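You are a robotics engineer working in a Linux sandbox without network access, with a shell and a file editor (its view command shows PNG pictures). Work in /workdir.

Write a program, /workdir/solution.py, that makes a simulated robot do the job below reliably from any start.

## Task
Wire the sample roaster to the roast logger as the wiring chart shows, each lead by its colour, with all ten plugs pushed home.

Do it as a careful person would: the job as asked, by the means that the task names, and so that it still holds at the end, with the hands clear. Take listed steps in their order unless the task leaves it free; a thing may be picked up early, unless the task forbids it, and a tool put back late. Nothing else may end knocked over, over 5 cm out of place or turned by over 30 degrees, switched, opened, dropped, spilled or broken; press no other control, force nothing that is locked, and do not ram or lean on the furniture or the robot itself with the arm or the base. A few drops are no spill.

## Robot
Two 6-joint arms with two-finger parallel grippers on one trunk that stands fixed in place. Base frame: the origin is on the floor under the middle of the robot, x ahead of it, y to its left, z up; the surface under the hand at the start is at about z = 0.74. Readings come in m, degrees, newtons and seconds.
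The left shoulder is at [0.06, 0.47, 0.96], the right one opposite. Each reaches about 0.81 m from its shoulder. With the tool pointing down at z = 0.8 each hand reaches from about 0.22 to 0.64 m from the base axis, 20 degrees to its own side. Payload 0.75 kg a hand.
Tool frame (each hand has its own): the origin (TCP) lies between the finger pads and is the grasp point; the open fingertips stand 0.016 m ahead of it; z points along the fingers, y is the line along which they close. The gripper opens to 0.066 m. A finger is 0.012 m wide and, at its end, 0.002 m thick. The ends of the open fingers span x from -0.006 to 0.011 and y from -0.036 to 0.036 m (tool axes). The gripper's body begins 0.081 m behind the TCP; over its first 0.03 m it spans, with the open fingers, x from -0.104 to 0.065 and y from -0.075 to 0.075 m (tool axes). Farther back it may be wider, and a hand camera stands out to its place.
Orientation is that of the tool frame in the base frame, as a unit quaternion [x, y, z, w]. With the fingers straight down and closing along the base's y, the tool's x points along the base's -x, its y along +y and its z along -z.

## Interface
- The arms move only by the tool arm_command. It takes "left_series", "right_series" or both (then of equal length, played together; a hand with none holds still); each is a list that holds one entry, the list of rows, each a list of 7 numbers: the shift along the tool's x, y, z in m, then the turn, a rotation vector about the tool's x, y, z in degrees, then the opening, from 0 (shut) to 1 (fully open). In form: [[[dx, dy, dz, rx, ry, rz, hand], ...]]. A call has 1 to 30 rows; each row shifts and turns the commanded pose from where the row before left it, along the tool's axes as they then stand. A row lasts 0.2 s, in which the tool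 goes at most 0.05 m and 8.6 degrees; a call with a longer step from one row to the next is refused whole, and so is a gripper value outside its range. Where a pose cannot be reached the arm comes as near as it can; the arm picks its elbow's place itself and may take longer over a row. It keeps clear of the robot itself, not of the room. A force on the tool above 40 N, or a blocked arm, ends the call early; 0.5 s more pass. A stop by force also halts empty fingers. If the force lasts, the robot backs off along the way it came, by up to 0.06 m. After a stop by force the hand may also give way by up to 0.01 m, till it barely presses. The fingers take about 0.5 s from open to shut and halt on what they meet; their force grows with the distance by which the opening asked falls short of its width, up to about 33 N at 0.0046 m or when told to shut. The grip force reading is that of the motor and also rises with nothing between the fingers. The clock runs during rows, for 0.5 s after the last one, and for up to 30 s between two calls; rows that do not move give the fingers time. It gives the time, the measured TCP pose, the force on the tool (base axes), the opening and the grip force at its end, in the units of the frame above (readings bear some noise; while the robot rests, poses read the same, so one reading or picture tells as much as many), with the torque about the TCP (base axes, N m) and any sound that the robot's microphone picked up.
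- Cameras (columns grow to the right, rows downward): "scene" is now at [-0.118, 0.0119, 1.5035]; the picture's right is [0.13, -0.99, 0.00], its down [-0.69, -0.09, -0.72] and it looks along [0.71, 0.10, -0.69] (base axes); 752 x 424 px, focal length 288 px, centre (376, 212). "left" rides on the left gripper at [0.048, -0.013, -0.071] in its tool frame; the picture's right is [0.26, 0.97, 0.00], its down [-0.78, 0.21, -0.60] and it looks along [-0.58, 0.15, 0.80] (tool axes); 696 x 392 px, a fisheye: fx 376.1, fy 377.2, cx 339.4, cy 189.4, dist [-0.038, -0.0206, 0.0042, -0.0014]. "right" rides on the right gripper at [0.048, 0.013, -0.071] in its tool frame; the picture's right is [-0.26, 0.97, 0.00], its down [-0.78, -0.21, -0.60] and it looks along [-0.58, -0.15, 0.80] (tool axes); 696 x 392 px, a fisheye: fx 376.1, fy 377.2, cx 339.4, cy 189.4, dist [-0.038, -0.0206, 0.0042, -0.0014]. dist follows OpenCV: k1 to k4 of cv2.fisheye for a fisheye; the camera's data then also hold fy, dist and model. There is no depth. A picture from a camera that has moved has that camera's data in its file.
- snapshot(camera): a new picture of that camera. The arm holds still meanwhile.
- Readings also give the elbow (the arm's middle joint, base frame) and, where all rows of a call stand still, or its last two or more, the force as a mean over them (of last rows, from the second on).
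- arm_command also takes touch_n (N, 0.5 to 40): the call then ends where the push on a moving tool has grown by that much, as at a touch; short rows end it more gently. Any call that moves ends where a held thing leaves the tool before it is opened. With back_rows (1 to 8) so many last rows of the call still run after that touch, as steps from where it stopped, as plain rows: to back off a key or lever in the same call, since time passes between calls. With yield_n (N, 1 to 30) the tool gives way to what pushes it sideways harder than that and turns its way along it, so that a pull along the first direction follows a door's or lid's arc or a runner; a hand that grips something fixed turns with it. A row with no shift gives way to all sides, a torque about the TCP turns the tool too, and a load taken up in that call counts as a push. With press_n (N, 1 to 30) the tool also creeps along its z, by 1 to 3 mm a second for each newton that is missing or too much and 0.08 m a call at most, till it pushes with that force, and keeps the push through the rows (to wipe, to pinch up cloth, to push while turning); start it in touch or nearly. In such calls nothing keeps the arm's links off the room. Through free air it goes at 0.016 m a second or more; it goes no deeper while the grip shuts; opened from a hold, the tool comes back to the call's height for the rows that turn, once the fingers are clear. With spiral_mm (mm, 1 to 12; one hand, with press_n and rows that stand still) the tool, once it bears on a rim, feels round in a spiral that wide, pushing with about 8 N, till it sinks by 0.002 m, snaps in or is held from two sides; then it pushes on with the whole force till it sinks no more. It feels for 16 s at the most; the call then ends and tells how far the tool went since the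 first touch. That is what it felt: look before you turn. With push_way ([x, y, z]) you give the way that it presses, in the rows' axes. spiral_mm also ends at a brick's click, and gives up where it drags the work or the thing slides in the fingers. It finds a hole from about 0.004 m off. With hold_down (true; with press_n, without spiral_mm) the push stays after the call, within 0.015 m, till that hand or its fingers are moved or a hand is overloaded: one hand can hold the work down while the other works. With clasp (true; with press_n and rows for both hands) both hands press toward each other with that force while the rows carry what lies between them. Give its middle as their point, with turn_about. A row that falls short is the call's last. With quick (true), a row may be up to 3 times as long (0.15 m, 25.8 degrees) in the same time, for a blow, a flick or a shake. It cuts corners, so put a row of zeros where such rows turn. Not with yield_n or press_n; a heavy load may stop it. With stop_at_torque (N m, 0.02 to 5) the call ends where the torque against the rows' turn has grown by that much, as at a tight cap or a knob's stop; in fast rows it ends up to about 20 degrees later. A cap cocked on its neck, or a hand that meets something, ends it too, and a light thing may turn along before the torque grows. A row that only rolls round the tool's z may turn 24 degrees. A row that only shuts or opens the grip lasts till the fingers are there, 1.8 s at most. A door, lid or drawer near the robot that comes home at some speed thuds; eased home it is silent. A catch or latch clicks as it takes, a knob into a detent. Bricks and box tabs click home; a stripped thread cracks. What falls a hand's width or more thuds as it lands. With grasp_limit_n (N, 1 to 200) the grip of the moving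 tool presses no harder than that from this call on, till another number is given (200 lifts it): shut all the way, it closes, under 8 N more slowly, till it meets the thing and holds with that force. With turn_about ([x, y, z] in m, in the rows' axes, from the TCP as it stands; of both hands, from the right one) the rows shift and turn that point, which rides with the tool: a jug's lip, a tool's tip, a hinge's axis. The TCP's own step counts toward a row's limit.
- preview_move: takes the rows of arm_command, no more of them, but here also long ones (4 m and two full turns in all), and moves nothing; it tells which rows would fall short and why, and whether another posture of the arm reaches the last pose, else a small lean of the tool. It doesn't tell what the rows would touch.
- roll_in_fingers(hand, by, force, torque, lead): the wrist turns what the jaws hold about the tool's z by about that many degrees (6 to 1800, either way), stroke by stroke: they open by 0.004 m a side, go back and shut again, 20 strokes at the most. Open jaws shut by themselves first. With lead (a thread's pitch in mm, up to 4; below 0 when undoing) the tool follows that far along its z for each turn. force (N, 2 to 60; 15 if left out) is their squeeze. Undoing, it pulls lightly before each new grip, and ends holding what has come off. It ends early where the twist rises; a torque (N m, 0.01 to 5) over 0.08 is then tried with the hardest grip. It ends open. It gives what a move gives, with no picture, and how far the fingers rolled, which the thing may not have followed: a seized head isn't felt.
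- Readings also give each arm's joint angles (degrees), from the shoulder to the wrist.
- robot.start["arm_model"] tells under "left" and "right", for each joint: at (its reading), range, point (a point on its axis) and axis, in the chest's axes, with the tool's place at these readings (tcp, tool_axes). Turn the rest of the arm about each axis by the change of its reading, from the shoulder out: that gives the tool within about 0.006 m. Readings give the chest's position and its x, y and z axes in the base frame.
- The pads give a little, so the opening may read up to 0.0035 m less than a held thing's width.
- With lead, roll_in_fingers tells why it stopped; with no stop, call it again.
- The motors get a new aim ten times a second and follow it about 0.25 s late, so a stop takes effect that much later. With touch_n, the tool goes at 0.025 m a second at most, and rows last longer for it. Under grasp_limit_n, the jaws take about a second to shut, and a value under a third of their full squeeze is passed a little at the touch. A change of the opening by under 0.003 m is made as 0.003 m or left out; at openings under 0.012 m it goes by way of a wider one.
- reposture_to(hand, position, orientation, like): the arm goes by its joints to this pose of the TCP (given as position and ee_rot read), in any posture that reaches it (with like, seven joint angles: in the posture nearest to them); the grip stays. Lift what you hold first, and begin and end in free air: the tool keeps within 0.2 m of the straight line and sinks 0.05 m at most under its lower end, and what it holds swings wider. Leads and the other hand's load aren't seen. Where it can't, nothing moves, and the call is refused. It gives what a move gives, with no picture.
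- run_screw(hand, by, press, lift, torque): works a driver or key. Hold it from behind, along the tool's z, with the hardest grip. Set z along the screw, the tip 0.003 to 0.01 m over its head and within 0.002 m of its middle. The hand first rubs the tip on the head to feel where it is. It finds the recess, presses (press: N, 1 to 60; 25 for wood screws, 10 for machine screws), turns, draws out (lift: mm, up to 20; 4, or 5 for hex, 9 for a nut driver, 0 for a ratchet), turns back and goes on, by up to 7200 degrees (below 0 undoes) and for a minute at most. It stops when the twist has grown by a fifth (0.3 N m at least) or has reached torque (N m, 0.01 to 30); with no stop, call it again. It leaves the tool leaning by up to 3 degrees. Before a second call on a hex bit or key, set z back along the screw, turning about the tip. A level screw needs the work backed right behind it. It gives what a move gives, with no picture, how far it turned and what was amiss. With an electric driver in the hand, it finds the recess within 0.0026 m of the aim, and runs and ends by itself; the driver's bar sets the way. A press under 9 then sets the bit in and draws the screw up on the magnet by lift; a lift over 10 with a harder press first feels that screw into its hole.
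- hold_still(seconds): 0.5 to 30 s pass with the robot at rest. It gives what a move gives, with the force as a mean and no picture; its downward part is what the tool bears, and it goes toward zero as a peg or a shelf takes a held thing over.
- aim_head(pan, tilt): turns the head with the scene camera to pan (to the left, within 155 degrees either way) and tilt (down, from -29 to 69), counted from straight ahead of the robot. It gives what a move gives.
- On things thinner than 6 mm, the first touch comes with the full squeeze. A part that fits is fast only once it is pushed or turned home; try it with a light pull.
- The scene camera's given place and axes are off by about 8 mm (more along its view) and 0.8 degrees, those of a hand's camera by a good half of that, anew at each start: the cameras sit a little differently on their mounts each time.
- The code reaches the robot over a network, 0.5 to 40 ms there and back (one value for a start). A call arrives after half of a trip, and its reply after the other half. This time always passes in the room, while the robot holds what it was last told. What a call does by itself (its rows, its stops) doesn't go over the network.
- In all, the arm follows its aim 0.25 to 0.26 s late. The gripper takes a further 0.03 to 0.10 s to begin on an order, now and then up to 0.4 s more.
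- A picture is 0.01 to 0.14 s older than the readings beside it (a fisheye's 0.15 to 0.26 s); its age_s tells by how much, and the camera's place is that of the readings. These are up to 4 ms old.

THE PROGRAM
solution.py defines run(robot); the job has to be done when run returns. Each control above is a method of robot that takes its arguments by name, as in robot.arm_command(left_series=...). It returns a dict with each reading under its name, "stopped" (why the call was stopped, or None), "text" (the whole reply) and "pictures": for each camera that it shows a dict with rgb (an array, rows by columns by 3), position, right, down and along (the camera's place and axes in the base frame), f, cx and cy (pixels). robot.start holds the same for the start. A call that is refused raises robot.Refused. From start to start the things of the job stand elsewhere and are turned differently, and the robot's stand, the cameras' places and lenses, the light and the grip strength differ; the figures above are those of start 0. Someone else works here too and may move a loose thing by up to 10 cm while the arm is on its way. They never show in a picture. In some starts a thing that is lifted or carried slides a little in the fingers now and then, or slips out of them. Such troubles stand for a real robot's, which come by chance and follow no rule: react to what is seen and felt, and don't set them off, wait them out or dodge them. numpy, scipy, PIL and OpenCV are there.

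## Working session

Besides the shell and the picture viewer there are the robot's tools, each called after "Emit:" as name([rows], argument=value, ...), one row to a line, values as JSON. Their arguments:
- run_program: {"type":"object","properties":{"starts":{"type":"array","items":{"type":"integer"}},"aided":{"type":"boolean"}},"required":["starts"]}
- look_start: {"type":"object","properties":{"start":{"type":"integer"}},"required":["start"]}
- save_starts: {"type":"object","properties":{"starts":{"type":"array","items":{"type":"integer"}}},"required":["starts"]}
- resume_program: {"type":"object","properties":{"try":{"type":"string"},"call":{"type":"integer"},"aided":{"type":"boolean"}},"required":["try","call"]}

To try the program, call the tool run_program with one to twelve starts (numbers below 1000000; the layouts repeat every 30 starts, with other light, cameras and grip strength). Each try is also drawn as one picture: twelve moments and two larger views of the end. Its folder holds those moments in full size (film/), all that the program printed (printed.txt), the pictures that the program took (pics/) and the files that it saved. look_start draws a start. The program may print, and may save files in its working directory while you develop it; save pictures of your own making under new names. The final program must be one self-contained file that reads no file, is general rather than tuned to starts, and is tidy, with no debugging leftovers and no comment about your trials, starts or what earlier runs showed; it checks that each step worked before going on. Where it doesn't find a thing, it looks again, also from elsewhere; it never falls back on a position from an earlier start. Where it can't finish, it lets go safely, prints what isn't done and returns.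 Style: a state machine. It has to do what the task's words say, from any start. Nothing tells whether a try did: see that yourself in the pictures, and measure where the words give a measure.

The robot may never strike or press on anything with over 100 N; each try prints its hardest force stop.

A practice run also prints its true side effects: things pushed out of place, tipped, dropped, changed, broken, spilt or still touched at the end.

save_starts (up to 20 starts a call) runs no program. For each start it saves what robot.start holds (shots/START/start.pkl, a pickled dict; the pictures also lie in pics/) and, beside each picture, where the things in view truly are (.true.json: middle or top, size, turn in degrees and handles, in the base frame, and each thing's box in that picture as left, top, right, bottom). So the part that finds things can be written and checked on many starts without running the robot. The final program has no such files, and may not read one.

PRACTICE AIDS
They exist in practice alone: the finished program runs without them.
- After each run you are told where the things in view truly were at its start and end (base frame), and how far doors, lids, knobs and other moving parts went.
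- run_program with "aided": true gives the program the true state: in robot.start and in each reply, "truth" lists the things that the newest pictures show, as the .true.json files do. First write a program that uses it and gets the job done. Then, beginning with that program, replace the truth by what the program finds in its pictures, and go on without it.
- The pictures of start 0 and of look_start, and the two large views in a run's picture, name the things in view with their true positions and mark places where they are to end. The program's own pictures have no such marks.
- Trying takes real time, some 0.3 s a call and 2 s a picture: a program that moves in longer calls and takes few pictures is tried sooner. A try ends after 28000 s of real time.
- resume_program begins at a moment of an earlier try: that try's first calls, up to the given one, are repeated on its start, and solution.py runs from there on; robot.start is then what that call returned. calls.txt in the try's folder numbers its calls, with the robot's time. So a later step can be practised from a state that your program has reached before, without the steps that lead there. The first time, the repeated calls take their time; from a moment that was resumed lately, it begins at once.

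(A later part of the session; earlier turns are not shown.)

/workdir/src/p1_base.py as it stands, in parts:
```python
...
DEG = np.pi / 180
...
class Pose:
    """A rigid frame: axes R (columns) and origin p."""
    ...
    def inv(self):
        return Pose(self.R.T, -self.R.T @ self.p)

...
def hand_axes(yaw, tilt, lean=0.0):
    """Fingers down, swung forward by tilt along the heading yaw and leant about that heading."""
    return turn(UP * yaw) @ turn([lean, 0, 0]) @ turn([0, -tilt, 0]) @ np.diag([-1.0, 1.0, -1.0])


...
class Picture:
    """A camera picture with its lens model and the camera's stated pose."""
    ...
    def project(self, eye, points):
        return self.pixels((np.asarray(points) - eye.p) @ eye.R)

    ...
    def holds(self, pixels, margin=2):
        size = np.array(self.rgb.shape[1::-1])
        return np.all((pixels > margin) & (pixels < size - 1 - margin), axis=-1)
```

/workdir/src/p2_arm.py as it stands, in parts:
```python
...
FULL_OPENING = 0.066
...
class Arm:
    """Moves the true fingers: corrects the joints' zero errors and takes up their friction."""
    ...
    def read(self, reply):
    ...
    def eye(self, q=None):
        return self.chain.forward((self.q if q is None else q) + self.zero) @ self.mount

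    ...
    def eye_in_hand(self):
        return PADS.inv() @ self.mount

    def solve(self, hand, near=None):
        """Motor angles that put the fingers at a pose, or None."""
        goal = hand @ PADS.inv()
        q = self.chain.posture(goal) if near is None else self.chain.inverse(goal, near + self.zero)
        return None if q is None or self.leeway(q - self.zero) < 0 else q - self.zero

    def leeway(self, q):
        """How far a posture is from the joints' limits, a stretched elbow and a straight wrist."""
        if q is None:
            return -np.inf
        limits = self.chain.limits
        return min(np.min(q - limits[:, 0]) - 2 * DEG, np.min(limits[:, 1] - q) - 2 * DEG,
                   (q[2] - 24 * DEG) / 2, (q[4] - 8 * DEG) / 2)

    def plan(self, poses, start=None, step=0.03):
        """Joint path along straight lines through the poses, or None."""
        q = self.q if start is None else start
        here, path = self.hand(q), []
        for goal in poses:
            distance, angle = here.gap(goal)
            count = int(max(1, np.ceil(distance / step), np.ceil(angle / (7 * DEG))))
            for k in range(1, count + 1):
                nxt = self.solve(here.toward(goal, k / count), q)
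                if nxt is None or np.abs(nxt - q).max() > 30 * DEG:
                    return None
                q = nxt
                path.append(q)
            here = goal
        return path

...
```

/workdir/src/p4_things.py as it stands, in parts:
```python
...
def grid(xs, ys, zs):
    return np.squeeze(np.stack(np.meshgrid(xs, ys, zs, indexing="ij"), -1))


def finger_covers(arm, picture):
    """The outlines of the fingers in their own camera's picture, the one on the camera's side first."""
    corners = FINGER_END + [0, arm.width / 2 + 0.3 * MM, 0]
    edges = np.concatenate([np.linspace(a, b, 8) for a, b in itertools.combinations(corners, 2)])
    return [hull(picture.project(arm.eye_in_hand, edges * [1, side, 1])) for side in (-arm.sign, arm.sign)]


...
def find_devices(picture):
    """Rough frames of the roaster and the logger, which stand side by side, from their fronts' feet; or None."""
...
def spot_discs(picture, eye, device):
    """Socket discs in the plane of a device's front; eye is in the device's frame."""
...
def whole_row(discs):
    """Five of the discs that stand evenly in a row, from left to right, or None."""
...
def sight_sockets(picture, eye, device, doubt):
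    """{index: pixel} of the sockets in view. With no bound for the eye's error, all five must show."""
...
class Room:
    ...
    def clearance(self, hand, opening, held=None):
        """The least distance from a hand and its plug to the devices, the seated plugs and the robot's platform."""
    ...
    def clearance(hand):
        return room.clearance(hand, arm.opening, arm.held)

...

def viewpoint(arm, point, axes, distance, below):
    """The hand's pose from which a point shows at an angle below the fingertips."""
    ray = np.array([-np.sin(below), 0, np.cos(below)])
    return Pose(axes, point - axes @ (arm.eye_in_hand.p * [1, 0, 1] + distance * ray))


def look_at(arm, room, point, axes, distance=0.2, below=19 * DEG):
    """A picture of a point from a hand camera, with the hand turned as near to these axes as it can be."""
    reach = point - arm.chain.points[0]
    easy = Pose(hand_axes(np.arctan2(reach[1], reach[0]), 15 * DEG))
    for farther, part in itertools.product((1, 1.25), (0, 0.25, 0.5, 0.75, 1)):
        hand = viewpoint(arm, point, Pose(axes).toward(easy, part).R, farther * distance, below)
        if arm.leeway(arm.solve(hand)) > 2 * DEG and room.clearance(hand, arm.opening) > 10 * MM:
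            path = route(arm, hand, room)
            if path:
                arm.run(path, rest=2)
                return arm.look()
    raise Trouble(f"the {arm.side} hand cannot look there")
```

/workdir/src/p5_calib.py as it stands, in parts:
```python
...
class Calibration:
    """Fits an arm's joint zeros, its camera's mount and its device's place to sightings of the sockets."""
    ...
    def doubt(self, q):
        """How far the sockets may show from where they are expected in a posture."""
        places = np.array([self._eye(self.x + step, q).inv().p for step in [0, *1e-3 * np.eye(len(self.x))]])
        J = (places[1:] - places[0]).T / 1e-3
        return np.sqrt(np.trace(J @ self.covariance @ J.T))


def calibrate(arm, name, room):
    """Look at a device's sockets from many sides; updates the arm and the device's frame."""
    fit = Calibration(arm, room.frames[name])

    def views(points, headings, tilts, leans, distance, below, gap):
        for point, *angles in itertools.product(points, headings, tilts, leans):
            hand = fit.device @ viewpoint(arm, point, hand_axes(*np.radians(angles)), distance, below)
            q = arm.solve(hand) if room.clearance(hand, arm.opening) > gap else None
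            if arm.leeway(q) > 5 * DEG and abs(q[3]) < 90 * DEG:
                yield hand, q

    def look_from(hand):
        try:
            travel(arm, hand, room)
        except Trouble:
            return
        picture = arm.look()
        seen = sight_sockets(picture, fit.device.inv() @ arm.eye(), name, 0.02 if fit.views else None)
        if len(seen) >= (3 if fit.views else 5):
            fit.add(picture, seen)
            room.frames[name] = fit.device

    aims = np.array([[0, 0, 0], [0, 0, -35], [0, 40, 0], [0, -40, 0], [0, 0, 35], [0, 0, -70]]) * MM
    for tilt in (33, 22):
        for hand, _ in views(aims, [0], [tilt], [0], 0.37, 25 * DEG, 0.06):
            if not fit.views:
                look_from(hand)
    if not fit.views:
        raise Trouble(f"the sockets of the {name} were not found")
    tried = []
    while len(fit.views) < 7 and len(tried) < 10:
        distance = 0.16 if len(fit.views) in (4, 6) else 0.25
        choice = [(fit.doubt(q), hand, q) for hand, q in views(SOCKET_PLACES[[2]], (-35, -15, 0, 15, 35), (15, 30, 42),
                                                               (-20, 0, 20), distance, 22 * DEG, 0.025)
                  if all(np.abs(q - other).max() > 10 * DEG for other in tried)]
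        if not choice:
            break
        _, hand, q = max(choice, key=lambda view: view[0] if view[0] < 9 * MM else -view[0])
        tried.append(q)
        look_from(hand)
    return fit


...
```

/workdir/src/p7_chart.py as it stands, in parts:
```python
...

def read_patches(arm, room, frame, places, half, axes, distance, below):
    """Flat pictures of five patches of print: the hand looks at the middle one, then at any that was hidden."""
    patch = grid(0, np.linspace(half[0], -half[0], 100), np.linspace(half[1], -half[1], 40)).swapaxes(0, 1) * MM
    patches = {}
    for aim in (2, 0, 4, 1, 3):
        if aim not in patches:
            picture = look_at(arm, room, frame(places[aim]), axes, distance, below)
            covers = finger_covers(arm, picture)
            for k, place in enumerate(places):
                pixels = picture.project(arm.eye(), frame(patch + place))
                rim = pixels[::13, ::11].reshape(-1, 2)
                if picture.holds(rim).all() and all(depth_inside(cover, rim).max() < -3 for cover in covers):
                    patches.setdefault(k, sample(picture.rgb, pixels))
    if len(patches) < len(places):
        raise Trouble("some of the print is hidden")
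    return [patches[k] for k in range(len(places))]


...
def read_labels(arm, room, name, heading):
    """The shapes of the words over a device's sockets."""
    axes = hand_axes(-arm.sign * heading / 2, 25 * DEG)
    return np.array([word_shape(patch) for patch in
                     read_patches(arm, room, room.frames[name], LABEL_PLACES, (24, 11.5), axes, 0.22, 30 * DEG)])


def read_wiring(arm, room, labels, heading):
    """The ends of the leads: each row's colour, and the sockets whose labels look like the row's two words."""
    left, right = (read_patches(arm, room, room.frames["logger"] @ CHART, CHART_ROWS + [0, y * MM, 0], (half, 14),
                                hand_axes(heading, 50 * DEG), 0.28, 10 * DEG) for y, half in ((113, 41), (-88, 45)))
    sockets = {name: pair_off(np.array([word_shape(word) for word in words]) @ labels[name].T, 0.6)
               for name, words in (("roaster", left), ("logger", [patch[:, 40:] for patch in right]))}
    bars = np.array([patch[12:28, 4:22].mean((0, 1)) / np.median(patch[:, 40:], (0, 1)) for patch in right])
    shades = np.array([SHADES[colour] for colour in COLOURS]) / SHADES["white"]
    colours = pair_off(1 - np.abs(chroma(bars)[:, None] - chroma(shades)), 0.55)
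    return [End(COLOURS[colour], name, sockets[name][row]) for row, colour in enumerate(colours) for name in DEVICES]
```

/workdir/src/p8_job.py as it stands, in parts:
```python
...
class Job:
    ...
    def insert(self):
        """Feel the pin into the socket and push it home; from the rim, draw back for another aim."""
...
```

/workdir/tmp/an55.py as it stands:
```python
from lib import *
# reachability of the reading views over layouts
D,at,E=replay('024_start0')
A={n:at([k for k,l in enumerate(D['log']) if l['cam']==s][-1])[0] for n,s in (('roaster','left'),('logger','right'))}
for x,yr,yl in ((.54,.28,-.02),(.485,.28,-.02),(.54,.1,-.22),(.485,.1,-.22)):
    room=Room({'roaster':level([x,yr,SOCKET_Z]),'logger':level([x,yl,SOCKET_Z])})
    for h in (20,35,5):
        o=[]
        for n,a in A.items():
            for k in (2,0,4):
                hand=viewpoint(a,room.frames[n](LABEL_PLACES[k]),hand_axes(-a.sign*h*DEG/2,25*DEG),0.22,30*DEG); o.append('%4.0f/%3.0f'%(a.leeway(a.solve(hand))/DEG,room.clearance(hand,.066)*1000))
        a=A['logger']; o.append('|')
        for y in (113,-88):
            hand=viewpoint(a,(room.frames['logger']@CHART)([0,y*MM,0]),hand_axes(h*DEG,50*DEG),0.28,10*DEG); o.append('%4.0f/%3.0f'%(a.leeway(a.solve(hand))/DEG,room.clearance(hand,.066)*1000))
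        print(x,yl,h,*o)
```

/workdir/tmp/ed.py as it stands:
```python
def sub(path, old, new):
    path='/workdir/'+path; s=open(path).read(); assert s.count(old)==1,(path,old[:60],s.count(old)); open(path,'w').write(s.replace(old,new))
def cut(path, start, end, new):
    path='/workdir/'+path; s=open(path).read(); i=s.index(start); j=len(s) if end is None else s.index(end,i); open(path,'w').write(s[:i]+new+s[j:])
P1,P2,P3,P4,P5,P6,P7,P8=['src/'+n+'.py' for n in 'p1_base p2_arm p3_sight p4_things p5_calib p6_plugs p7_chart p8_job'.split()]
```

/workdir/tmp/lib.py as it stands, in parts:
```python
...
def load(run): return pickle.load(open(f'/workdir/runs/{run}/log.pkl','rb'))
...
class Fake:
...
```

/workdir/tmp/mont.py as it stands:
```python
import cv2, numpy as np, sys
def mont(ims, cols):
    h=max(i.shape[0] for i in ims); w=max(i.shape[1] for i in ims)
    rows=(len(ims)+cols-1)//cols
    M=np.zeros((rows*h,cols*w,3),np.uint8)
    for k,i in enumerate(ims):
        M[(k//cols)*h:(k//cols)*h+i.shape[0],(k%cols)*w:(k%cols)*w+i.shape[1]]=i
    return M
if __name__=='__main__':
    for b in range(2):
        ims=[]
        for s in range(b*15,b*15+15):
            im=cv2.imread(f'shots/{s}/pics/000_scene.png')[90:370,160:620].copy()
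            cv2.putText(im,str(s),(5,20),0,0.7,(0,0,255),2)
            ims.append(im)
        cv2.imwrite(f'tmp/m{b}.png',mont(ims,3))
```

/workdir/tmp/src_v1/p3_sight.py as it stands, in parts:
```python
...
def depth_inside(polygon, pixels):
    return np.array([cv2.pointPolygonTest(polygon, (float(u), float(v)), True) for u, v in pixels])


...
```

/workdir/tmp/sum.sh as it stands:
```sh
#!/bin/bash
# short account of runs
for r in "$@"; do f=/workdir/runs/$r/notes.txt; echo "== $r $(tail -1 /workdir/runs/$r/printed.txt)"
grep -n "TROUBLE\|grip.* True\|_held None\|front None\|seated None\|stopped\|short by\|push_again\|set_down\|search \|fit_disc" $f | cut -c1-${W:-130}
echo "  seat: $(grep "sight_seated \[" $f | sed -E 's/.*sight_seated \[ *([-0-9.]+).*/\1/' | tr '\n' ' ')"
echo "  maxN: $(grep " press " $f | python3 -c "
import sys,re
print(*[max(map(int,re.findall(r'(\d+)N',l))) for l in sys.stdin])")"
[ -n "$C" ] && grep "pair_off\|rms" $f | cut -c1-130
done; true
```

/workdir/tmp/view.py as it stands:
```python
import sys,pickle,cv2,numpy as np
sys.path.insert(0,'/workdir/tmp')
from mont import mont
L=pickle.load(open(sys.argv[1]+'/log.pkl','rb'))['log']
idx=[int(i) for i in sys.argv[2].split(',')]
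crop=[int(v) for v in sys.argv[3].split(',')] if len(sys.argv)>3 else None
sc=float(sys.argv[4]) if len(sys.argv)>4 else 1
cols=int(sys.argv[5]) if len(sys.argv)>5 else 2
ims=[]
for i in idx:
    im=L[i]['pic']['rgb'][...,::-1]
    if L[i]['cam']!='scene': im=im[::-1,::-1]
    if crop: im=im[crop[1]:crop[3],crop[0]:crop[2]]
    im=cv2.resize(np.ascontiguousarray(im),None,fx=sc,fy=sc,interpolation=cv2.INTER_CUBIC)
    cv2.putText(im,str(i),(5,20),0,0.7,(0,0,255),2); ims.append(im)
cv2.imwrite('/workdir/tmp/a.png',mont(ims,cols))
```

Emit:
run_program(starts=[42,61,48,58], aided=true)

```text
start 42: the program ran to its end; ended at 187 s after 136 calls; force stops 0; side effects: none; picture: runs/025_start42/film.png
truly, at the start (base frame, m): yellow lead middle [0.299, -0.053, 0.743]; yellow plug middle [0.233, 0.243, 0.747], turned 17.0 degrees; yellow plug middle [0.36, -0.35, 0.747], turned 11.0 degrees; green lead middle [0.501, -0.01, 0.744]; green plug middle [0.511, 0.292, 0.747], turned -2.0 degrees; green plug middle [0.478, -0.311, 0.747], turned -1.0 degrees; white lead middle [0.416, 0.111, 0.743]; white plug middle [0.416, 0.414, 0.747], turned 0.0 degrees; white plug middle [0.417, -0.191, 0.747], turned 0.0 degrees; blue lead middle [0.264, 0.022, 0.743]; blue plug middle [0.245, 0.322, 0.747], turned 7.0 degrees; blue plug middle [0.283, -0.278, 0.747], turned 4.0 degrees; red lead middle [0.484, -0.09, 0.743]; red plug middle [0.465, 0.209, 0.747], turned 2.0 degrees; red plug middle [0.502, -0.39, 0.747], turned 1.0 degrees; new ring burr middle [0.376, -0.55, 0.751], turned -90.0 degrees
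truly, at the end (base frame, m): yellow lead middle [0.299, -0.053, 0.743]; yellow plug middle [0.233, 0.243, 0.747], turned 17.0 degrees; yellow plug middle [0.36, -0.35, 0.747], turned 11.0 degrees; green lead middle [0.501, -0.01, 0.744]; green plug middle [0.511, 0.292, 0.747], turned -2.0 degrees; green plug middle [0.478, -0.311, 0.747], turned -1.0 degrees; white lead middle [0.416, 0.111, 0.743]; white plug middle [0.416, 0.414, 0.747], turned 0.0 degrees; white plug middle [0.417, -0.191, 0.747], turned 0.0 degrees; blue lead middle [0.264, 0.022, 0.743]; blue plug middle [0.245, 0.322, 0.747], turned 7.0 degrees; blue plug middle [0.283, -0.278, 0.747], turned 4.0 degrees; red lead middle [0.484, -0.09, 0.743]; red plug middle [0.465, 0.209, 0.747], turned 2.0 degrees; red plug middle [0.502, -0.39, 0.747], turned 1.0 degrees; new ring burr middle [0.376, -0.55, 0.751], turned -90.0 degrees
calibrate: the sockets of the logger were not found
calibrate: the sockets of the logger were not found
calibrate: the sockets of the logger were not found
Not done: all ten plugs.
{'pecks': 0, 'snaps': 0, 'relays': 0, 'troubles': 3, 'again': 0}

start 61: the program ran to its end; ended at 1058 s after 844 calls; force stops 0; side effects: none; picture: runs/025_start61/film.png
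truly, at the start (base frame, m): yellow lead middle [0.361, 0.034, 0.743]; yellow plug middle [0.356, 0.337, 0.747], turned 1.0 degrees; yellow plug middle [0.367, -0.269, 0.747], turned 1.0 degrees; green lead middle [0.408, -0.168, 0.743]; green plug middle [0.376, 0.133, 0.747], turned 6.0 degrees; green plug middle [0.44, -0.469, 0.747], turned 6.0 degrees; white lead middle [0.305, -0.062, 0.743]; white plug middle [0.32, 0.24, 0.747], turned -3.0 degrees; white plug middle [0.29, -0.365, 0.747], turned -3.0 degrees; blue lead middle [0.257, 0.01, 0.743]; blue plug middle [0.277, 0.31, 0.747], turned -4.0 degrees; blue plug middle [0.238, -0.29, 0.747], turned -4.0 degrees; red lead middle [0.45, -0.119, 0.743]; red plug middle [0.412, 0.179, 0.747], turned 7.0 degrees; red plug middle [0.487, -0.417, 0.747], turned 7.0 degrees
truly, at the end (base frame, m): yellow lead middle [0.348, -0.001, 0.757]; yellow plug middle [0.474, 0.195, 0.785], turned -90.0 degrees; yellow plug middle [0.474, -0.165, 0.785], turned 90.0 degrees; green lead middle [0.346, -0.035, 0.759]; green plug middle [0.474, 0.145, 0.785], turned -90.0 degrees; green plug middle [0.474, -0.215, 0.785], turned 90.0 degrees; white lead middle [0.326, -0.027, 0.758]; white plug middle [0.474, 0.095, 0.785], turned -90.0 degrees; white plug middle [0.474, -0.115, 0.785], turned 91.0 degrees; blue lead middle [0.341, -0.131, 0.76]; blue plug middle [0.472, 0.045, 0.785], turned -90.0 degrees; blue plug middle [0.472, -0.315, 0.785], turned 89.0 degrees; red lead middle [0.349, -0.099, 0.767]; red plug middle [0.472, -0.005, 0.785], turned -90.0 degrees; red plug middle [0.47, -0.264, 0.785], turned -99.0 degrees; new ring burr middle [0.326, -0.65, 0.751], turned -90.0 degrees
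read_chart: some of the print is hidden
read_chart: some of the print is hidden
read_chart: some of the print is hidden
read_chart: some of the print is hidden
read_chart: the wiring chart could not be read
read_chart: some of the print is hidden
read_chart: some of the print is hidden
read_chart: some of the print is hidden
All ten plugs are home.
{'pecks': 10, 'snaps': np.int64(10), 'relays': 0, 'troubles': 1, 'again': 0}

start 48: the program ran to its end; ended at 487 s after 305 calls; force stops 0; side effects: none; picture: runs/025_start48/film.png
truly, at the start (base frame, m): yellow lead middle [0.315, 0.081, 0.743]; yellow plug middle [0.315, 0.384, 0.747], turned 0.0 degrees; yellow plug middle [0.315, -0.222, 0.747], turned 0.0 degrees; green lead middle [0.521, -0.058, 0.743]; green plug middle [0.527, 0.244, 0.747], turned -3.0 degrees; green plug middle [0.539, -0.36, 0.747], turned 12.0 degrees; white lead middle [0.473, 0.026, 0.743]; white plug middle [0.513, 0.326, 0.747], turned -8.0 degrees; white plug middle [0.434, -0.275, 0.747], turned -7.0 degrees; blue lead middle [0.253, -0.042, 0.743]; blue plug middle [0.253, 0.259, 0.747], turned 0.0 degrees; blue plug middle [0.254, -0.343, 0.747], turned 0.0 degrees; red lead middle [0.391, -0.098, 0.743]; red plug middle [0.387, 0.202, 0.747], turned 1.0 degrees; red plug middle [0.394, -0.399, 0.747], turned 1.0 degrees; new ring burr middle [0.376, -0.55, 0.751], turned -90.0 degrees
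truly, at the end (base frame, m): yellow lead middle [0.315, 0.081, 0.743]; yellow plug middle [0.315, 0.384, 0.747], turned 0.0 degrees; yellow plug middle [0.315, -0.222, 0.747], turned 0.0 degrees; green lead middle [0.521, -0.058, 0.743]; green plug middle [0.527, 0.244, 0.747], turned -3.0 degrees; green plug middle [0.539, -0.36, 0.747], turned 12.0 degrees; white lead middle [0.473, 0.026, 0.743]; white plug middle [0.513, 0.326, 0.747], turned -8.0 degrees; white plug middle [0.434, -0.275, 0.747], turned -7.0 degrees; blue lead middle [0.253, -0.042, 0.743]; blue plug middle [0.253, 0.259, 0.747], turned 0.0 degrees; blue plug middle [0.254, -0.343, 0.747], turned 0.0 degrees; red lead middle [0.391, -0.098, 0.743]; red plug middle [0.387, 0.202, 0.747], turned 1.0 degrees; red plug middle [0.394, -0.399, 0.747], turned 1.0 degrees; new ring burr middle [0.376, -0.55, 0.751], turned -90.0 degrees
read_chart: some of the print is hidden
read_chart: some of the print is hidden
read_chart: some of the print is hidden
read_chart: some of the print is hidden
read_chart: the wiring chart could not be read
read_chart: some of the print is hidden
read_chart: some of the print is hidden
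read_chart: some of the print is hidden
read_chart: some of the print is hidden
read_chart: the wiring chart could not be read
read_chart: some of the print is hidden
read_chart: some of the print is hidden
read_chart: some of the print is hidden
read_chart: some of the print is hidden
read_chart: the wiring chart could not be read
Not done: all ten plugs.
{'pecks': 0, 'snaps': 0, 'relays': 0, 'troubles': 3, 'again': 0}

start 58: the program ran to its end; ended at 496 s after 297 calls; force stops 0; side effects: none; picture: runs/025_start58/film.png
truly, at the start (base frame, m): yellow lead middle [0.329, 0.048, 0.743]; yellow plug middle [0.338, 0.351, 0.747], turned -2.0 degrees; yellow plug middle [0.319, -0.255, 0.747], turned -2.0 degrees; green lead middle [0.504, 0.111, 0.743]; green plug middle [0.508, 0.413, 0.747], turned -1.0 degrees; green plug middle [0.501, -0.192, 0.747], turned -1.0 degrees; white lead middle [0.449, 0.073, 0.743]; white plug middle [0.469, 0.375, 0.747], turned -4.0 degrees; white plug middle [0.428, -0.23, 0.747], turned -4.0 degrees; blue lead middle [0.304, 0.153, 0.743]; blue plug middle [0.341, 0.451, 0.747], turned -7.0 degrees; blue plug middle [0.267, -0.146, 0.747], turned -7.0 degrees; red lead middle [0.439, 0.201, 0.743]; red plug middle [0.497, 0.496, 0.747], turned -10.0 degrees; red plug middle [0.38, -0.094, 0.747], turned -11.0 degrees
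truly, at the end (base frame, m): yellow lead middle [0.329, 0.048, 0.743]; yellow plug middle [0.338, 0.351, 0.747], turned -2.0 degrees; yellow plug middle [0.319, -0.255, 0.747], turned -2.0 degrees; green lead middle [0.504, 0.111, 0.743]; green plug middle [0.508, 0.413, 0.747], turned -1.0 degrees; green plug middle [0.501, -0.192, 0.747], turned -1.0 degrees; white lead middle [0.449, 0.073, 0.743]; white plug middle [0.469, 0.375, 0.747], turned -4.0 degrees; white plug middle [0.428, -0.23, 0.747], turned -4.0 degrees; blue lead middle [0.304, 0.153, 0.743]; blue plug middle [0.341, 0.451, 0.747], turned -7.0 degrees; blue plug middle [0.267, -0.146, 0.747], turned -7.0 degrees; red lead middle [0.439, 0.201, 0.743]; red plug middle [0.497, 0.496, 0.747], turned -10.0 degrees; red plug middle [0.38, -0.094, 0.747], turned -11.0 degrees; new ring burr middle [0.376, -0.45, 0.751], turned -90.0 degrees
read_chart: some of the print is hidden
read_chart: some of the print is hidden
read_chart: the right hand cannot look there
read_chart: some of the print is hidden
read_chart: the wiring chart could not be read
read_chart: some of the print is hidden
read_chart: some of the print is hidden
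read_chart: the right hand cannot look there
read_chart: some of the print is hidden
read_chart: the wiring chart could not be read
read_chart: some of the print is hidden
read_chart: some of the print is hidden
read_chart: the right hand cannot look there
read_chart: some of the print is hidden
read_chart: the wiring chart could not be read
Not done: all ten plugs.
{'pecks': 0, 'snaps': 0, 'relays': 0, 'troubles': 3, 'again': 0}
```

```bash
cd /workdir && tmp/sum.sh 025_start61; python3 - <<'E'
import sys; sys.path.insert(0,'tmp')
from lib import *
for r in ('025_start42','025_start48'):
    print(''.join(l['cam'][0] if l['state']=='calibrate' else l['cam'][0].upper() for l in load(r)['log']))
E
python3 tmp/view.py runs/025_start42 0,8,9,10,11,12 0,0,752,424 0.7 3; cp tmp/a.png tmp/b.png
```

```text
== 025_start61 {'pecks': 10, 'snaps': np.int64(10), 'relays': 0, 'troubles': 1, 'again': 0}
6:  TROUBLE the wiring chart could not be read
38:     sight_front None #105 0.37
  seat: -13.9 -13.4 -13.3 -13.5 -13.2 -14.2 -13.9 -13.5 -14.3 -12.7 -13.5 -13.3 -13.2 -14.1 -12.7 -14.3 -13.9 -14.2 -14.3 -13.9 
  maxN: 36 29 27 28 26 28 29 30 30 33
SllllllllllrrrrrrrrrrrrSlllllllrrrrrrrrrrrrSlllllllrrrrrrrrrrrr
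SlllllllrrrrrrrrrLLLRRRRLLLRRRRLLLRRRRRLLLRRRRSlllllllrrrrrrrrrLLLRRRRLLLRRRRLLLRRRRRLLLRRRRSlllllllrrrrrrrLLLRRRRLLLRRRRLLLRRRRRLLLRRRR
```

View /workdir/tmp/b.png

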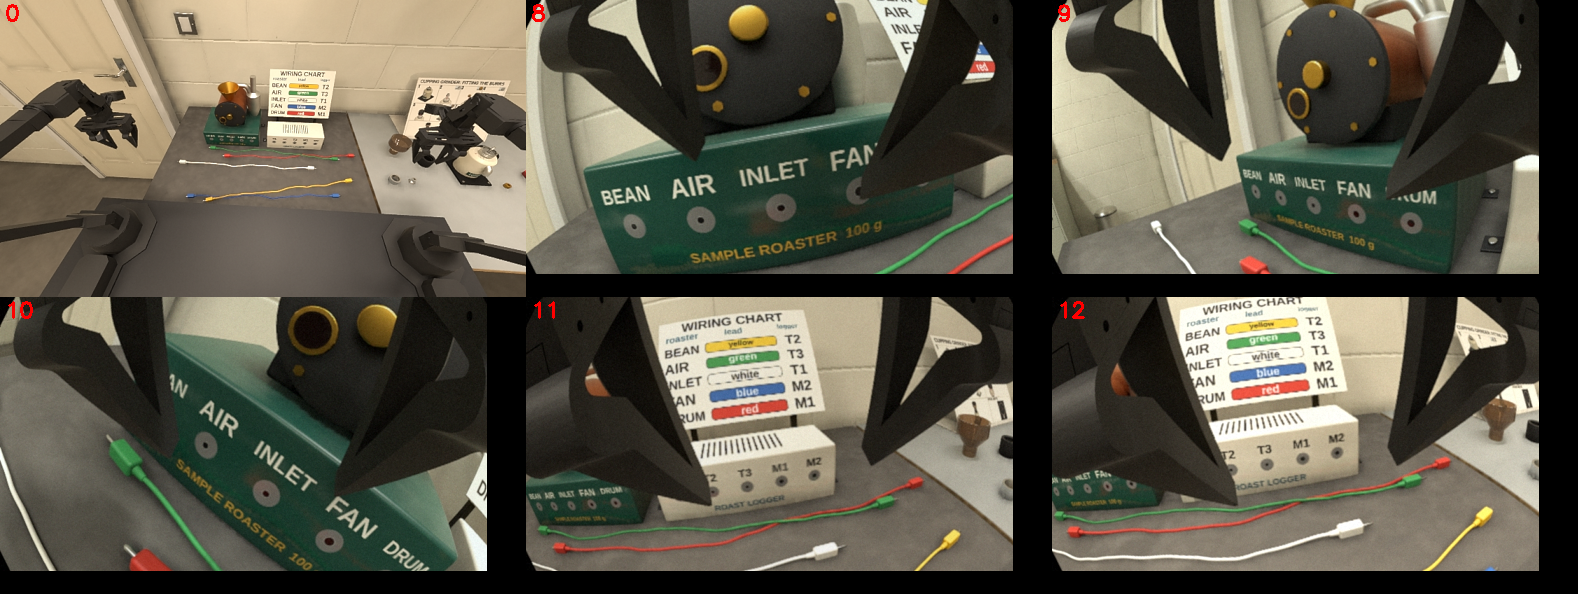

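```bash
cd /workdir && python3 tmp/view.py runs/025_start42 11,12,13,14,15,16,17,18,19,20,21,22 0,100,696,392 0.55 4; cd tmp; python3 - <<'E'
from lib import *
D=load('025_start42'); L=D['log']; dev=find_devices(Picture(L[0]['pic'])); a=Arm(Fake(D),'right')
for i in range(11,23):
    a.read(L[i]['read']); p=Picture(L[i]['pic']); eye=dev['logger'].inv()@a.eye(); d=spot_discs(p,eye,'logger')
    print(i,[(np.round(x[1:]*1000)).astype(int).tolist() for x in d], whole_row(d) is not None, list(sight_sockets(p,eye,'logger',None)))
E
```

```text
11 [[9, 15], [-39, 12], [-87, 10], [-34, 34]] False []
12 [[9, 11], [-88, 6], [-39, 8], [-66, 83], [61, 90], [-35, 31]] False []
13 [[11, 13], [59, 16], [-85, 8], [-37, 10], [77, 99], [9, 35], [-81, 30]] False []
14 [[7, 17], [-88, 12], [-40, 14], [103, 22], [-36, 36]] False []
15 [[104, 24], [-86, 13], [9, 18], [-38, 16], [-34, 37], [8, 39]] False []
16 [[7, 8], [-90, 3], [-41, 5], [-67, 72], [60, 79], [-37, 28]] False []
17 [[4, 25], [-90, 19], [-42, 22], [-38, 43], [3, 46]] False []
18 [[4, 21], [-43, 18], [-91, 15], [-39, 39]] False []
19 [[7, 23], [54, 25], [-40, 20], [-88, 17], [-36, 41], [53, 46], [6, 43]] False []
20 [[2, 28], [-45, 25], [-91, 22], [-40, 46], [1, 48]] False []
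21 [[5, 29], [-42, 26], [-89, 23], [-38, 47]] False []
22 [[51, 20], [-43, 15], [4, 17], [-91, 12], [-39, 36]] False []
```

View /workdir/tmp/a.png

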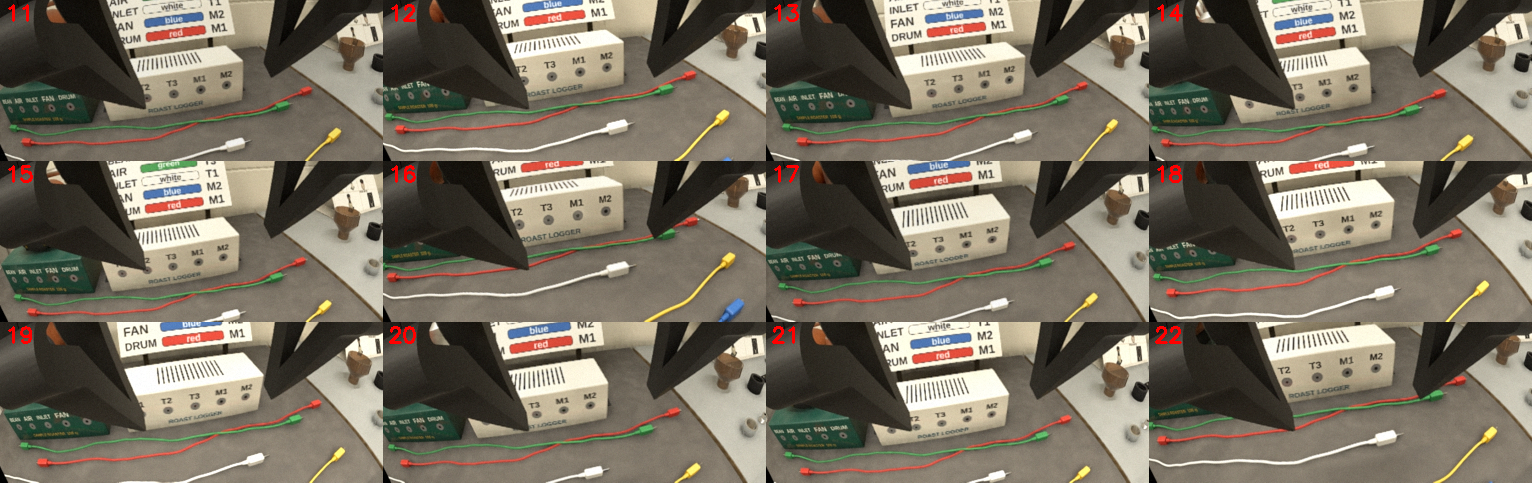

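```bash
cd /workdir/tmp; cat > an56.py <<'E'
from lib import *
D=load('025_start42'); L=D['log']; a=Arm(Fake(D),'right'); a.read(L[11]['read']); p=Picture(L[11]['pic'])
for dist,half,width in ((0.37,0.112,.066),(0.37,0.112,0),(0.25,0.125,.066)):
    a.width=width; cov=finger_covers(a,p); print(dist,width)
    for below in range(50,1,-3):
        o=''
        for side in range(-18,19,2):
            c=a.eye_in_hand.p*[1,0,1]+dist*np.array([-np.sin(below*DEG),np.tan(side*DEG),np.cos(below*DEG)])
            P=c+grid([-.01,.01],np.linspace(-half,half,12),0).reshape(-1,3); u=p.project(a.eye_in_hand,P)
            o+='#' if p.holds(u,4).all() and all(depth_inside(k,u).max()<-2 for k in cov) else '.'
        print('%2d'%below,o)
E
python3 an56.py | pr -3 -t
```

```text
0.37 0.066		0.37 0			0.25 0.066
50 ..########.........	50 ...................	50 ...................
47 ...#######.........	47 ...................	47 ...................
44 ...######..........	44 ...................	44 ...................
41 ....#####..........	41 ...................	41 ...................
38 .....###...........	38 ...................	38 ...................
35 ......##...........	35 ...................	35 ...................
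32 ......##...........	32 ...................	32 ...................
29 .......#...........	29 ...................	29 ...................
26 ......##...........	26 ...................	26 ...................
23 ......##...........	23 .................##	23 ...................
20 ###################	20 ###################	20 ###################
17 ###################	17 ###################	17 ###################
14 ##############.....	14 ##############.....	14 ######.............
11 ####...............	11 ####...............	11 ...................
 8 ...................	 8 ...................	 8 ...................
 5 ...................	 5 ...................	 5 ...................
 2 ...................	 2 ...................	 2 ...................
```

```bash
cd /workdir/tmp; python3 - <<'E'
from ed import *
cut(P4,'def viewpoint(','def look_at(','''def viewpoint(arm, point, axes, distance, angle):
    """The hand's pose from which a point shows midway between the fingers, at an angle ahead of their direction.

    At less than about 22 degrees it shows clear of the fingertips.
    """
    eye = arm.eye_in_hand.p
    return Pose(axes, point - axes @ (eye + distance * np.array([-np.sin(angle), -eye[1] / 0.11, np.cos(angle)])))


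''')
sub(P4,'distance=0.2, below=19 * DEG','distance=0.2, angle=19 * DEG')
sub(P4,'farther * distance, below)','farther * distance, angle)')
cut(P5,'    def views(','    def look_from','''    def views(headings, tilts, leans, distance, angles, gap):
        for *axes, angle in itertools.product(headings, tilts, leans, angles):
            hand = viewpoint(arm, fit.device.p, hand_axes(*np.radians(axes)), distance, angle * DEG)
            q = arm.solve(hand) if room.clearance(hand, arm.opening) > gap else None
            if arm.leeway(q) > 5 * DEG and abs(q[3]) < 90 * DEG:
                yield hand, q

''')
cut(P5,'    aims = np.array','    if not fit.views:\n        raise','''    for hand, _ in views([0], (33, 22), [0], 0.39, (18, 14, 22, 10, 26, 42, 6, 30), 0.06):
        if not fit.views:
            look_from(hand)
''')
cut(P5,'        choice = [(fit.doubt','        if not choice','''        choice = [(fit.doubt(q), hand, q)
                  for hand, q in views((-35, -15, 0, 15, 35), (15, 30, 42), (-20, 0, 20), distance, [21], 0.025)
                  if all(np.abs(q - other).max() > 10 * DEG for other in tried)]
''')
sub(P5,'''    fit = Calibration(arm, room.frames[name])
''','''    fit, arm.opening = Calibration(arm, room.frames[name]), FULL_OPENING
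''')
s=open('/workdir/'+P7).read().replace('distance, below','distance, angle'); open('/workdir/'+P7,'w').write(s)
sub(P7,'heading / 2, 25 * DEG)','heading / 2, 35 * DEG)')
sub(P7,'axes, 0.22, 30 * DEG)','axes, 0.24, 18 * DEG)')
sub(P7,'hand_axes(heading, 50 * DEG), 0.28, 10 * DEG)','hand_axes(heading, 30 * DEG), 0.28, 42 * DEG)')
E
sed -i 's/25\*DEG),0.22,30\*DEG/35*DEG),0.24,18*DEG/; s/50\*DEG),0.28,10\*DEG/30*DEG),0.28,42*DEG/' an55.py; python3 an55.py; cat >> an55.py <<'E'
    for n,a in A.items(): print('   first',n,[ '%3.0f'%(a.leeway(a.solve(viewpoint(a,room.frames[n].p,hand_axes(0,t*DEG),0.39,b*DEG)))/DEG) for t in (33,22) for b in (18, 14, 22, 10, 26, 42, 6, 30)])
E
python3 an55.py | grep first; grep -n "red plug for socket 4 of the logger" -A12 ../runs/025_start61/notes.txt | cut -c1-260 | head -60
```

```text
0.54 -0.02 20    7/119    4/122   12/119   22/121    2/121   16/121 | -inf/ 88   19/ 88
0.54 -0.02 35    5/115    4/122    9/115   18/117   11/117   13/118 |    8/ 69   18/ 78
0.54 -0.02 5   11/121    6/122   16/122   21/124 -inf/124   19/124 | -inf/ 98   24/ 98
0.485 -0.02 20    9/119    5/122   13/119   22/121   11/121   16/121 |    9/ 88   17/ 88
0.485 -0.02 35    6/115    4/122   10/115   18/117   17/117   13/118 |   18/ 69   16/ 78
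0.485 -0.02 5   12/121    7/122   17/122   26/124 -inf/124   20/124 | -inf/ 98   23/ 98
0.54 -0.22 20   16/119   11/122   22/119   11/121   16/121    7/121 |   19/ 88   16/ 88
0.54 -0.22 35   13/115    8/122   18/115    8/117   13/117    5/118 |   18/ 69   20/ 78
0.54 -0.22 5   20/121   15/122   19/122   14/124   19/124    9/124 |   24/ 98   16/ 98
0.485 -0.22 20   17/119   12/122   22/119   12/121   16/121    7/121 |   17/ 88   14/ 88
0.485 -0.22 35   13/115    9/122   18/115    9/117   13/117    5/118 |   16/ 69   19/ 78
0.485 -0.22 5   21/121   16/122   23/122   15/124   20/124   11/124 |   23/ 98   15/ 98
   first roaster [' 23', ' 24', ' 22', ' 25', ' 21', ' 15', ' 26', ' 20', ' 28', ' 30', ' 27', ' 31', ' 26', ' 19', ' 32', ' 24']
   first logger [' 20', ' 17', ' 23', ' 14', ' 25', ' 26', '  9', ' 27', '  6', '-inf', ' 12', '-inf', ' 16', ' 26', '-inf', ' 19']
   first roaster [' 26', ' 27', ' 26', ' 28', ' 25', ' 18', ' 28', ' 23', ' 30', ' 31', ' 29', ' 32', ' 28', ' 21', ' 32', ' 26']
   first logger [' 23', ' 20', ' 25', ' 18', ' 27', ' 27', ' 14', ' 28', ' 13', '  8', ' 16', '-inf', ' 20', ' 28', '-inf', ' 22']
   first roaster [' 29', ' 30', ' 28', ' 27', ' 27', ' 22', ' 24', ' 26', ' 23', ' 19', ' 26', ' 15', ' 29', ' 25', '  9', ' 30']
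   first logger [' 25', ' 26', ' 24', ' 27', ' 23', ' 17', ' 28', ' 21', ' 30', ' 32', ' 29', ' 30', ' 27', ' 20', ' 26', ' 26']
   first roaster [' 31', ' 32', ' 30', ' 30', ' 29', ' 24', ' 28', ' 27', ' 26', ' 24', ' 29', ' 20', ' 31', ' 26', ' 17', ' 31']
   first logger [' 27', ' 28', ' 26', ' 29', ' 25', ' 19', ' 29', ' 24', ' 31', ' 32', ' 30', ' 33', ' 28', ' 22', ' 31', ' 27']
41:    -> the red plug for socket 4 of the logger [ 484.  -422.9  747. ] [  0.   0. -85.]
42:284 locate the red plug for socket 4 of the logger
43-     seek_plug [ 484.9 -425.8  746.6] [  1.6   2.1 -88.8] #107 0.98 0.98 0.27 0.27 0.98 0.98
44-    grip right False 20 24 0.02 0 0
45:286 grasp the red plug for socket 4 of the logger
46-     sight_plug [ 484.7 -426.2  745.5] [  2.1   3.8 -88.4] #108 1.00 1.00
47-     creep 9: (-3.0 -0.7 -0.1) (-1.7 1.3 -0.4) (-0.5 2.6 -0.6) #108
48-     close_on 0.0153 [ 2.2 -4.7 14.7] [155.1 -19.7 179.9] #108
49-     sight_held [ 2.8  1.6 16.5] [-178.6  -27.4 -179.5] #109 0.82 0.84 0.69 0.70 0.76 0.75
50:301 carry the red plug for socket 4 of the logger
51-     sight_held [ 2.6  1.4 17.2] [-178.2  -26.5 -179.3] #110 0.72 0.87
52:303 line_up the red plug for socket 4 of the logger
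53-     creep 11: (-17.9 -2.5 -0.3) (-15.8 -0.5 -0.0) (-14.5 0.6 -0.8) #110
54-     sight_held [ 2.7  1.5 16.5] [-178.3  -25.5 -179.3] #111 0.67 0.65 0.66 0.68 0.84 0.84
55-     sight_front [ 487.7 -224.4  782.4] #111 0.79
56:317 insert the red plug for socket 4 of the logger
57-     creep 14: (-8.7 1.0 0.2) (-5.8 -0.5 -0.2) (-4.6 -0.3 0.1) (-3.7 -0.6 -0.2) (-1.9 -0.6 -0.5) (-1.0 -0.1 -0.7) (-0.0 0.0 -0.7) (0.1 -0.1 -0.8) (1.1 0.1 -0.8) (1.4 0.1 -0.9) #111
58-      TEXT 335 ['heard: snap']
59-     press 5: (2.2 -0.0 -0.5 13N) (2.7 0.1 -0.5 17N) (3.8 0.7 -0.2 21N) (10.0 1.7 1.8 22N) (10.3 1.7 1.8 29N) q [ 35.  27. 109. -38.  34.  66.] #111
60:336 release the red plug for socket 4 of the logger
61:339 check the red plug for socket 4 of the logger
62-     sight_front [ 487.4 -224.3  782.4] #112 1.00
63-     sight_seated [-13.4  -0.1  -0.1] [-9.4  0.6 -0.6] #112 1.00 1.00 1.00 1.00 0.53 0.49
64:341 survey the red plug for socket 4 of the logger
65-    -> the green plug for socket 2 of the roaster [382. 133. 747.] [ 0.  0. 95.]
66-343 locate the green plug for socket 2 of the roaster
67-     seek_plug [382.6 132.7 746.4] [-1.6  3.2 94.3] #114 1.00 1.00 0.46 0.46 1.00 1.00
68-    grip left False 32 0 0.025 0 0
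69-345 grasp the green plug for socket 2 of the roaster
70-     sight_plug [383.  133.9 745.6] [ 1.1  2.9 97.8] #115 0.90 0.90
71-     creep 8: (-4.5 -0.8 0.2) (-3.3 -0.6 0.2) (-3.3 -1.4 -0.3) #115
72-     close_on 0.0130 [ 0.2  1.4 14. ] [-179.6  -31.6  179.6] #115
73-     sight_held [-0.8  0.1 15.6] [180.  -33.8 179.2] #116 0.89
74-359 carry the green plug for socket 2 of the roaster
75-     sight_held [-0.5 -0.1 15.4] [ 179.   -33.2 -180. ] #117 0.95
76-361 line_up the green plug for socket 2 of the roaster
--
271:828 check the red plug for socket 4 of the logger
272-     sight_front [ 487.4 -224.3  782.5] #172 1.00
273-     sight_seated [-14.1   0.5  -0.3] [-6.7  0.7 -1.8] #172 1.00 1.00 1.00 1.00 0.52 0.52
274:830 survey the red plug for socket 4 of the logger
275-830 check the blue plug for socket 5 of the logger
276-     sight_front [ 487.4 -224.2  782.3] #173 0.82
277-     sight_seated [-12.7   0.   -0.4] [-14.3   1.1  -0.6] #173 1.00 1.00 1.00 1.00 0.47 0.46
278-832 survey the blue plug for socket 5 of the logger
279-832 check the yellow plug for socket 1 of the roaster
280-     sight_front [492.8  97.5 783.3] #174 0.75
281-     sight_seated [-14.3   0.   -0.1] [0.3 0.3 0.3] #174 1.00 1.00 1.00 1.00 0.95 0.95
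282-835 survey the yellow plug for socket 1 of the roaster
283-835 check the green plug for socket 2 of the roaster
284-     sight_front [493.   98.1 783. ] #175 0.94
285-     sight_seated [-13.9   0.1  -0.3] [2.7 1.2 0.6] #175 0.96 0.96 0.94 0.94 0.48 0.48
286-837 survey the green plug for socket 2 of the roaster
```

```bash
cd /workdir/tmp; python3 - <<'E'
from lib import *
L=load('025_start61')['log']; last=None
for i,l in enumerate(L):
    for t in l['truth'] or []:
        if t['name']=='red plug' and t['centre'][1]<-0.1:
            s={k:v for k,v in t.items() if k not in('box','name')}
            if s!=last: print(i,l['state'],s); last=s
print([ {k:v for k,v in t.items() if k not in('box',)} for t in L[173]['truth'] if t['name']=='blue plug'])
E
cd ..; python3 tmp/view.py runs/025_start61 112,172 150,130,550,392 2 2
```

```text
0 find_devices {'centre': [0.487, -0.417, 0.747], 'size': [0.014, 0.014, 0.048], 'yaw': 7.0, 'tilt': 90, 'foot_top_z': [0.74, 0.754]}
102 grasp {'centre': [0.486, -0.409, 0.747], 'size': [0.014, 0.014, 0.048], 'yaw': 7.0, 'tilt': 90, 'foot_top_z': [0.74, 0.754]}
103 carry {'centre': [0.487, -0.417, 0.747], 'size': [0.014, 0.014, 0.048], 'yaw': 2.0, 'tilt': 90, 'foot_top_z': [0.74, 0.754]}
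104 line_up {'centre': [0.487, -0.418, 0.747], 'size': [0.014, 0.014, 0.048], 'yaw': 2.0, 'tilt': 90, 'foot_top_z': [0.74, 0.754]}
105 check {'centre': [0.487, -0.418, 0.747], 'size': [0.014, 0.014, 0.048], 'yaw': 1.0, 'tilt': 90, 'foot_top_z': [0.74, 0.754]}
109 grasp {'centre': [0.495, -0.42, 0.795], 'size': [0.014, 0.014, 0.048], 'yaw': 2.0, 'tilt': 90, 'foot_top_z': [0.785, 0.805]}
110 carry {'centre': [0.404, -0.268, 0.808], 'size': [0.014, 0.014, 0.048], 'yaw': 18.0, 'tilt': 98, 'foot_top_z': [0.797, 0.819]}
111 line_up {'centre': [0.449, -0.265, 0.782], 'size': [0.014, 0.014, 0.048], 'yaw': 16.0, 'tilt': 97, 'foot_top_z': [0.772, 0.793]}
112 check {'centre': [0.472, -0.265, 0.785], 'size': [0.014, 0.014, 0.048], 'yaw': -89.0, 'tilt': 90, 'foot_top_z': [0.777, 0.793]}
130 grasp {'centre': [0.471, -0.265, 0.786], 'size': [0.014, 0.014, 0.048], 'yaw': -116.0, 'tilt': 86, 'foot_top_z': [0.777, 0.796]}
131 carry {'centre': [0.471, -0.262, 0.786], 'size': [0.014, 0.014, 0.048], 'yaw': -122.0, 'tilt': 86, 'foot_top_z': [0.777, 0.796]}
132 line_up {'centre': [0.47, -0.263, 0.786], 'size': [0.014, 0.014, 0.048], 'yaw': -107.0, 'tilt': 88, 'foot_top_z': [0.777, 0.794]}
133 check {'centre': [0.47, -0.264, 0.785], 'size': [0.014, 0.014, 0.048], 'yaw': -97.0, 'tilt': 89, 'foot_top_z': [0.777, 0.793]}
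134 survey {'centre': [0.47, -0.265, 0.786], 'size': [0.014, 0.014, 0.048], 'yaw': -106.0, 'tilt': 88, 'foot_top_z': [0.777, 0.794]}
137 grasp {'centre': [0.47, -0.265, 0.786], 'size': [0.014, 0.014, 0.048], 'yaw': -105.0, 'tilt': 88, 'foot_top_z': [0.777, 0.794]}
140 check {'centre': [0.47, -0.265, 0.786], 'size': [0.014, 0.014, 0.048], 'yaw': -104.0, 'tilt': 88, 'foot_top_z': [0.777, 0.794]}
147 check {'centre': [0.47, -0.265, 0.786], 'size': [0.014, 0.014, 0.048], 'yaw': -103.0, 'tilt': 88, 'foot_top_z': [0.777, 0.794]}
152 carry {'centre': [0.47, -0.264, 0.785], 'size': [0.014, 0.014, 0.048], 'yaw': -101.0, 'tilt': 89, 'foot_top_z': [0.777, 0.794]}
154 check {'centre': [0.47, -0.264, 0.785], 'size': [0.014, 0.014, 0.048], 'yaw': -100.0, 'tilt': 89, 'foot_top_z': [0.777, 0.794]}
167 line_up {'centre': [0.47, -0.264, 0.785], 'size': [0.014, 0.014, 0.048], 'yaw': -99.0, 'tilt': 89, 'foot_top_z': [0.777, 0.794]}
[{'name': 'blue plug', 'centre': [0.472, 0.045, 0.785], 'size': [0.014, 0.014, 0.048], 'yaw': -90.0, 'tilt': 90, 'foot_top_z': [0.778, 0.792]}, {'name': 'blue plug', 'centre': [0.472, -0.315, 0.785], 'size': [0.014, 0.014, 0.048], 'yaw': 89.0, 'tilt': 90, 'foot_top_z': [0.776, 0.794]}]
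```

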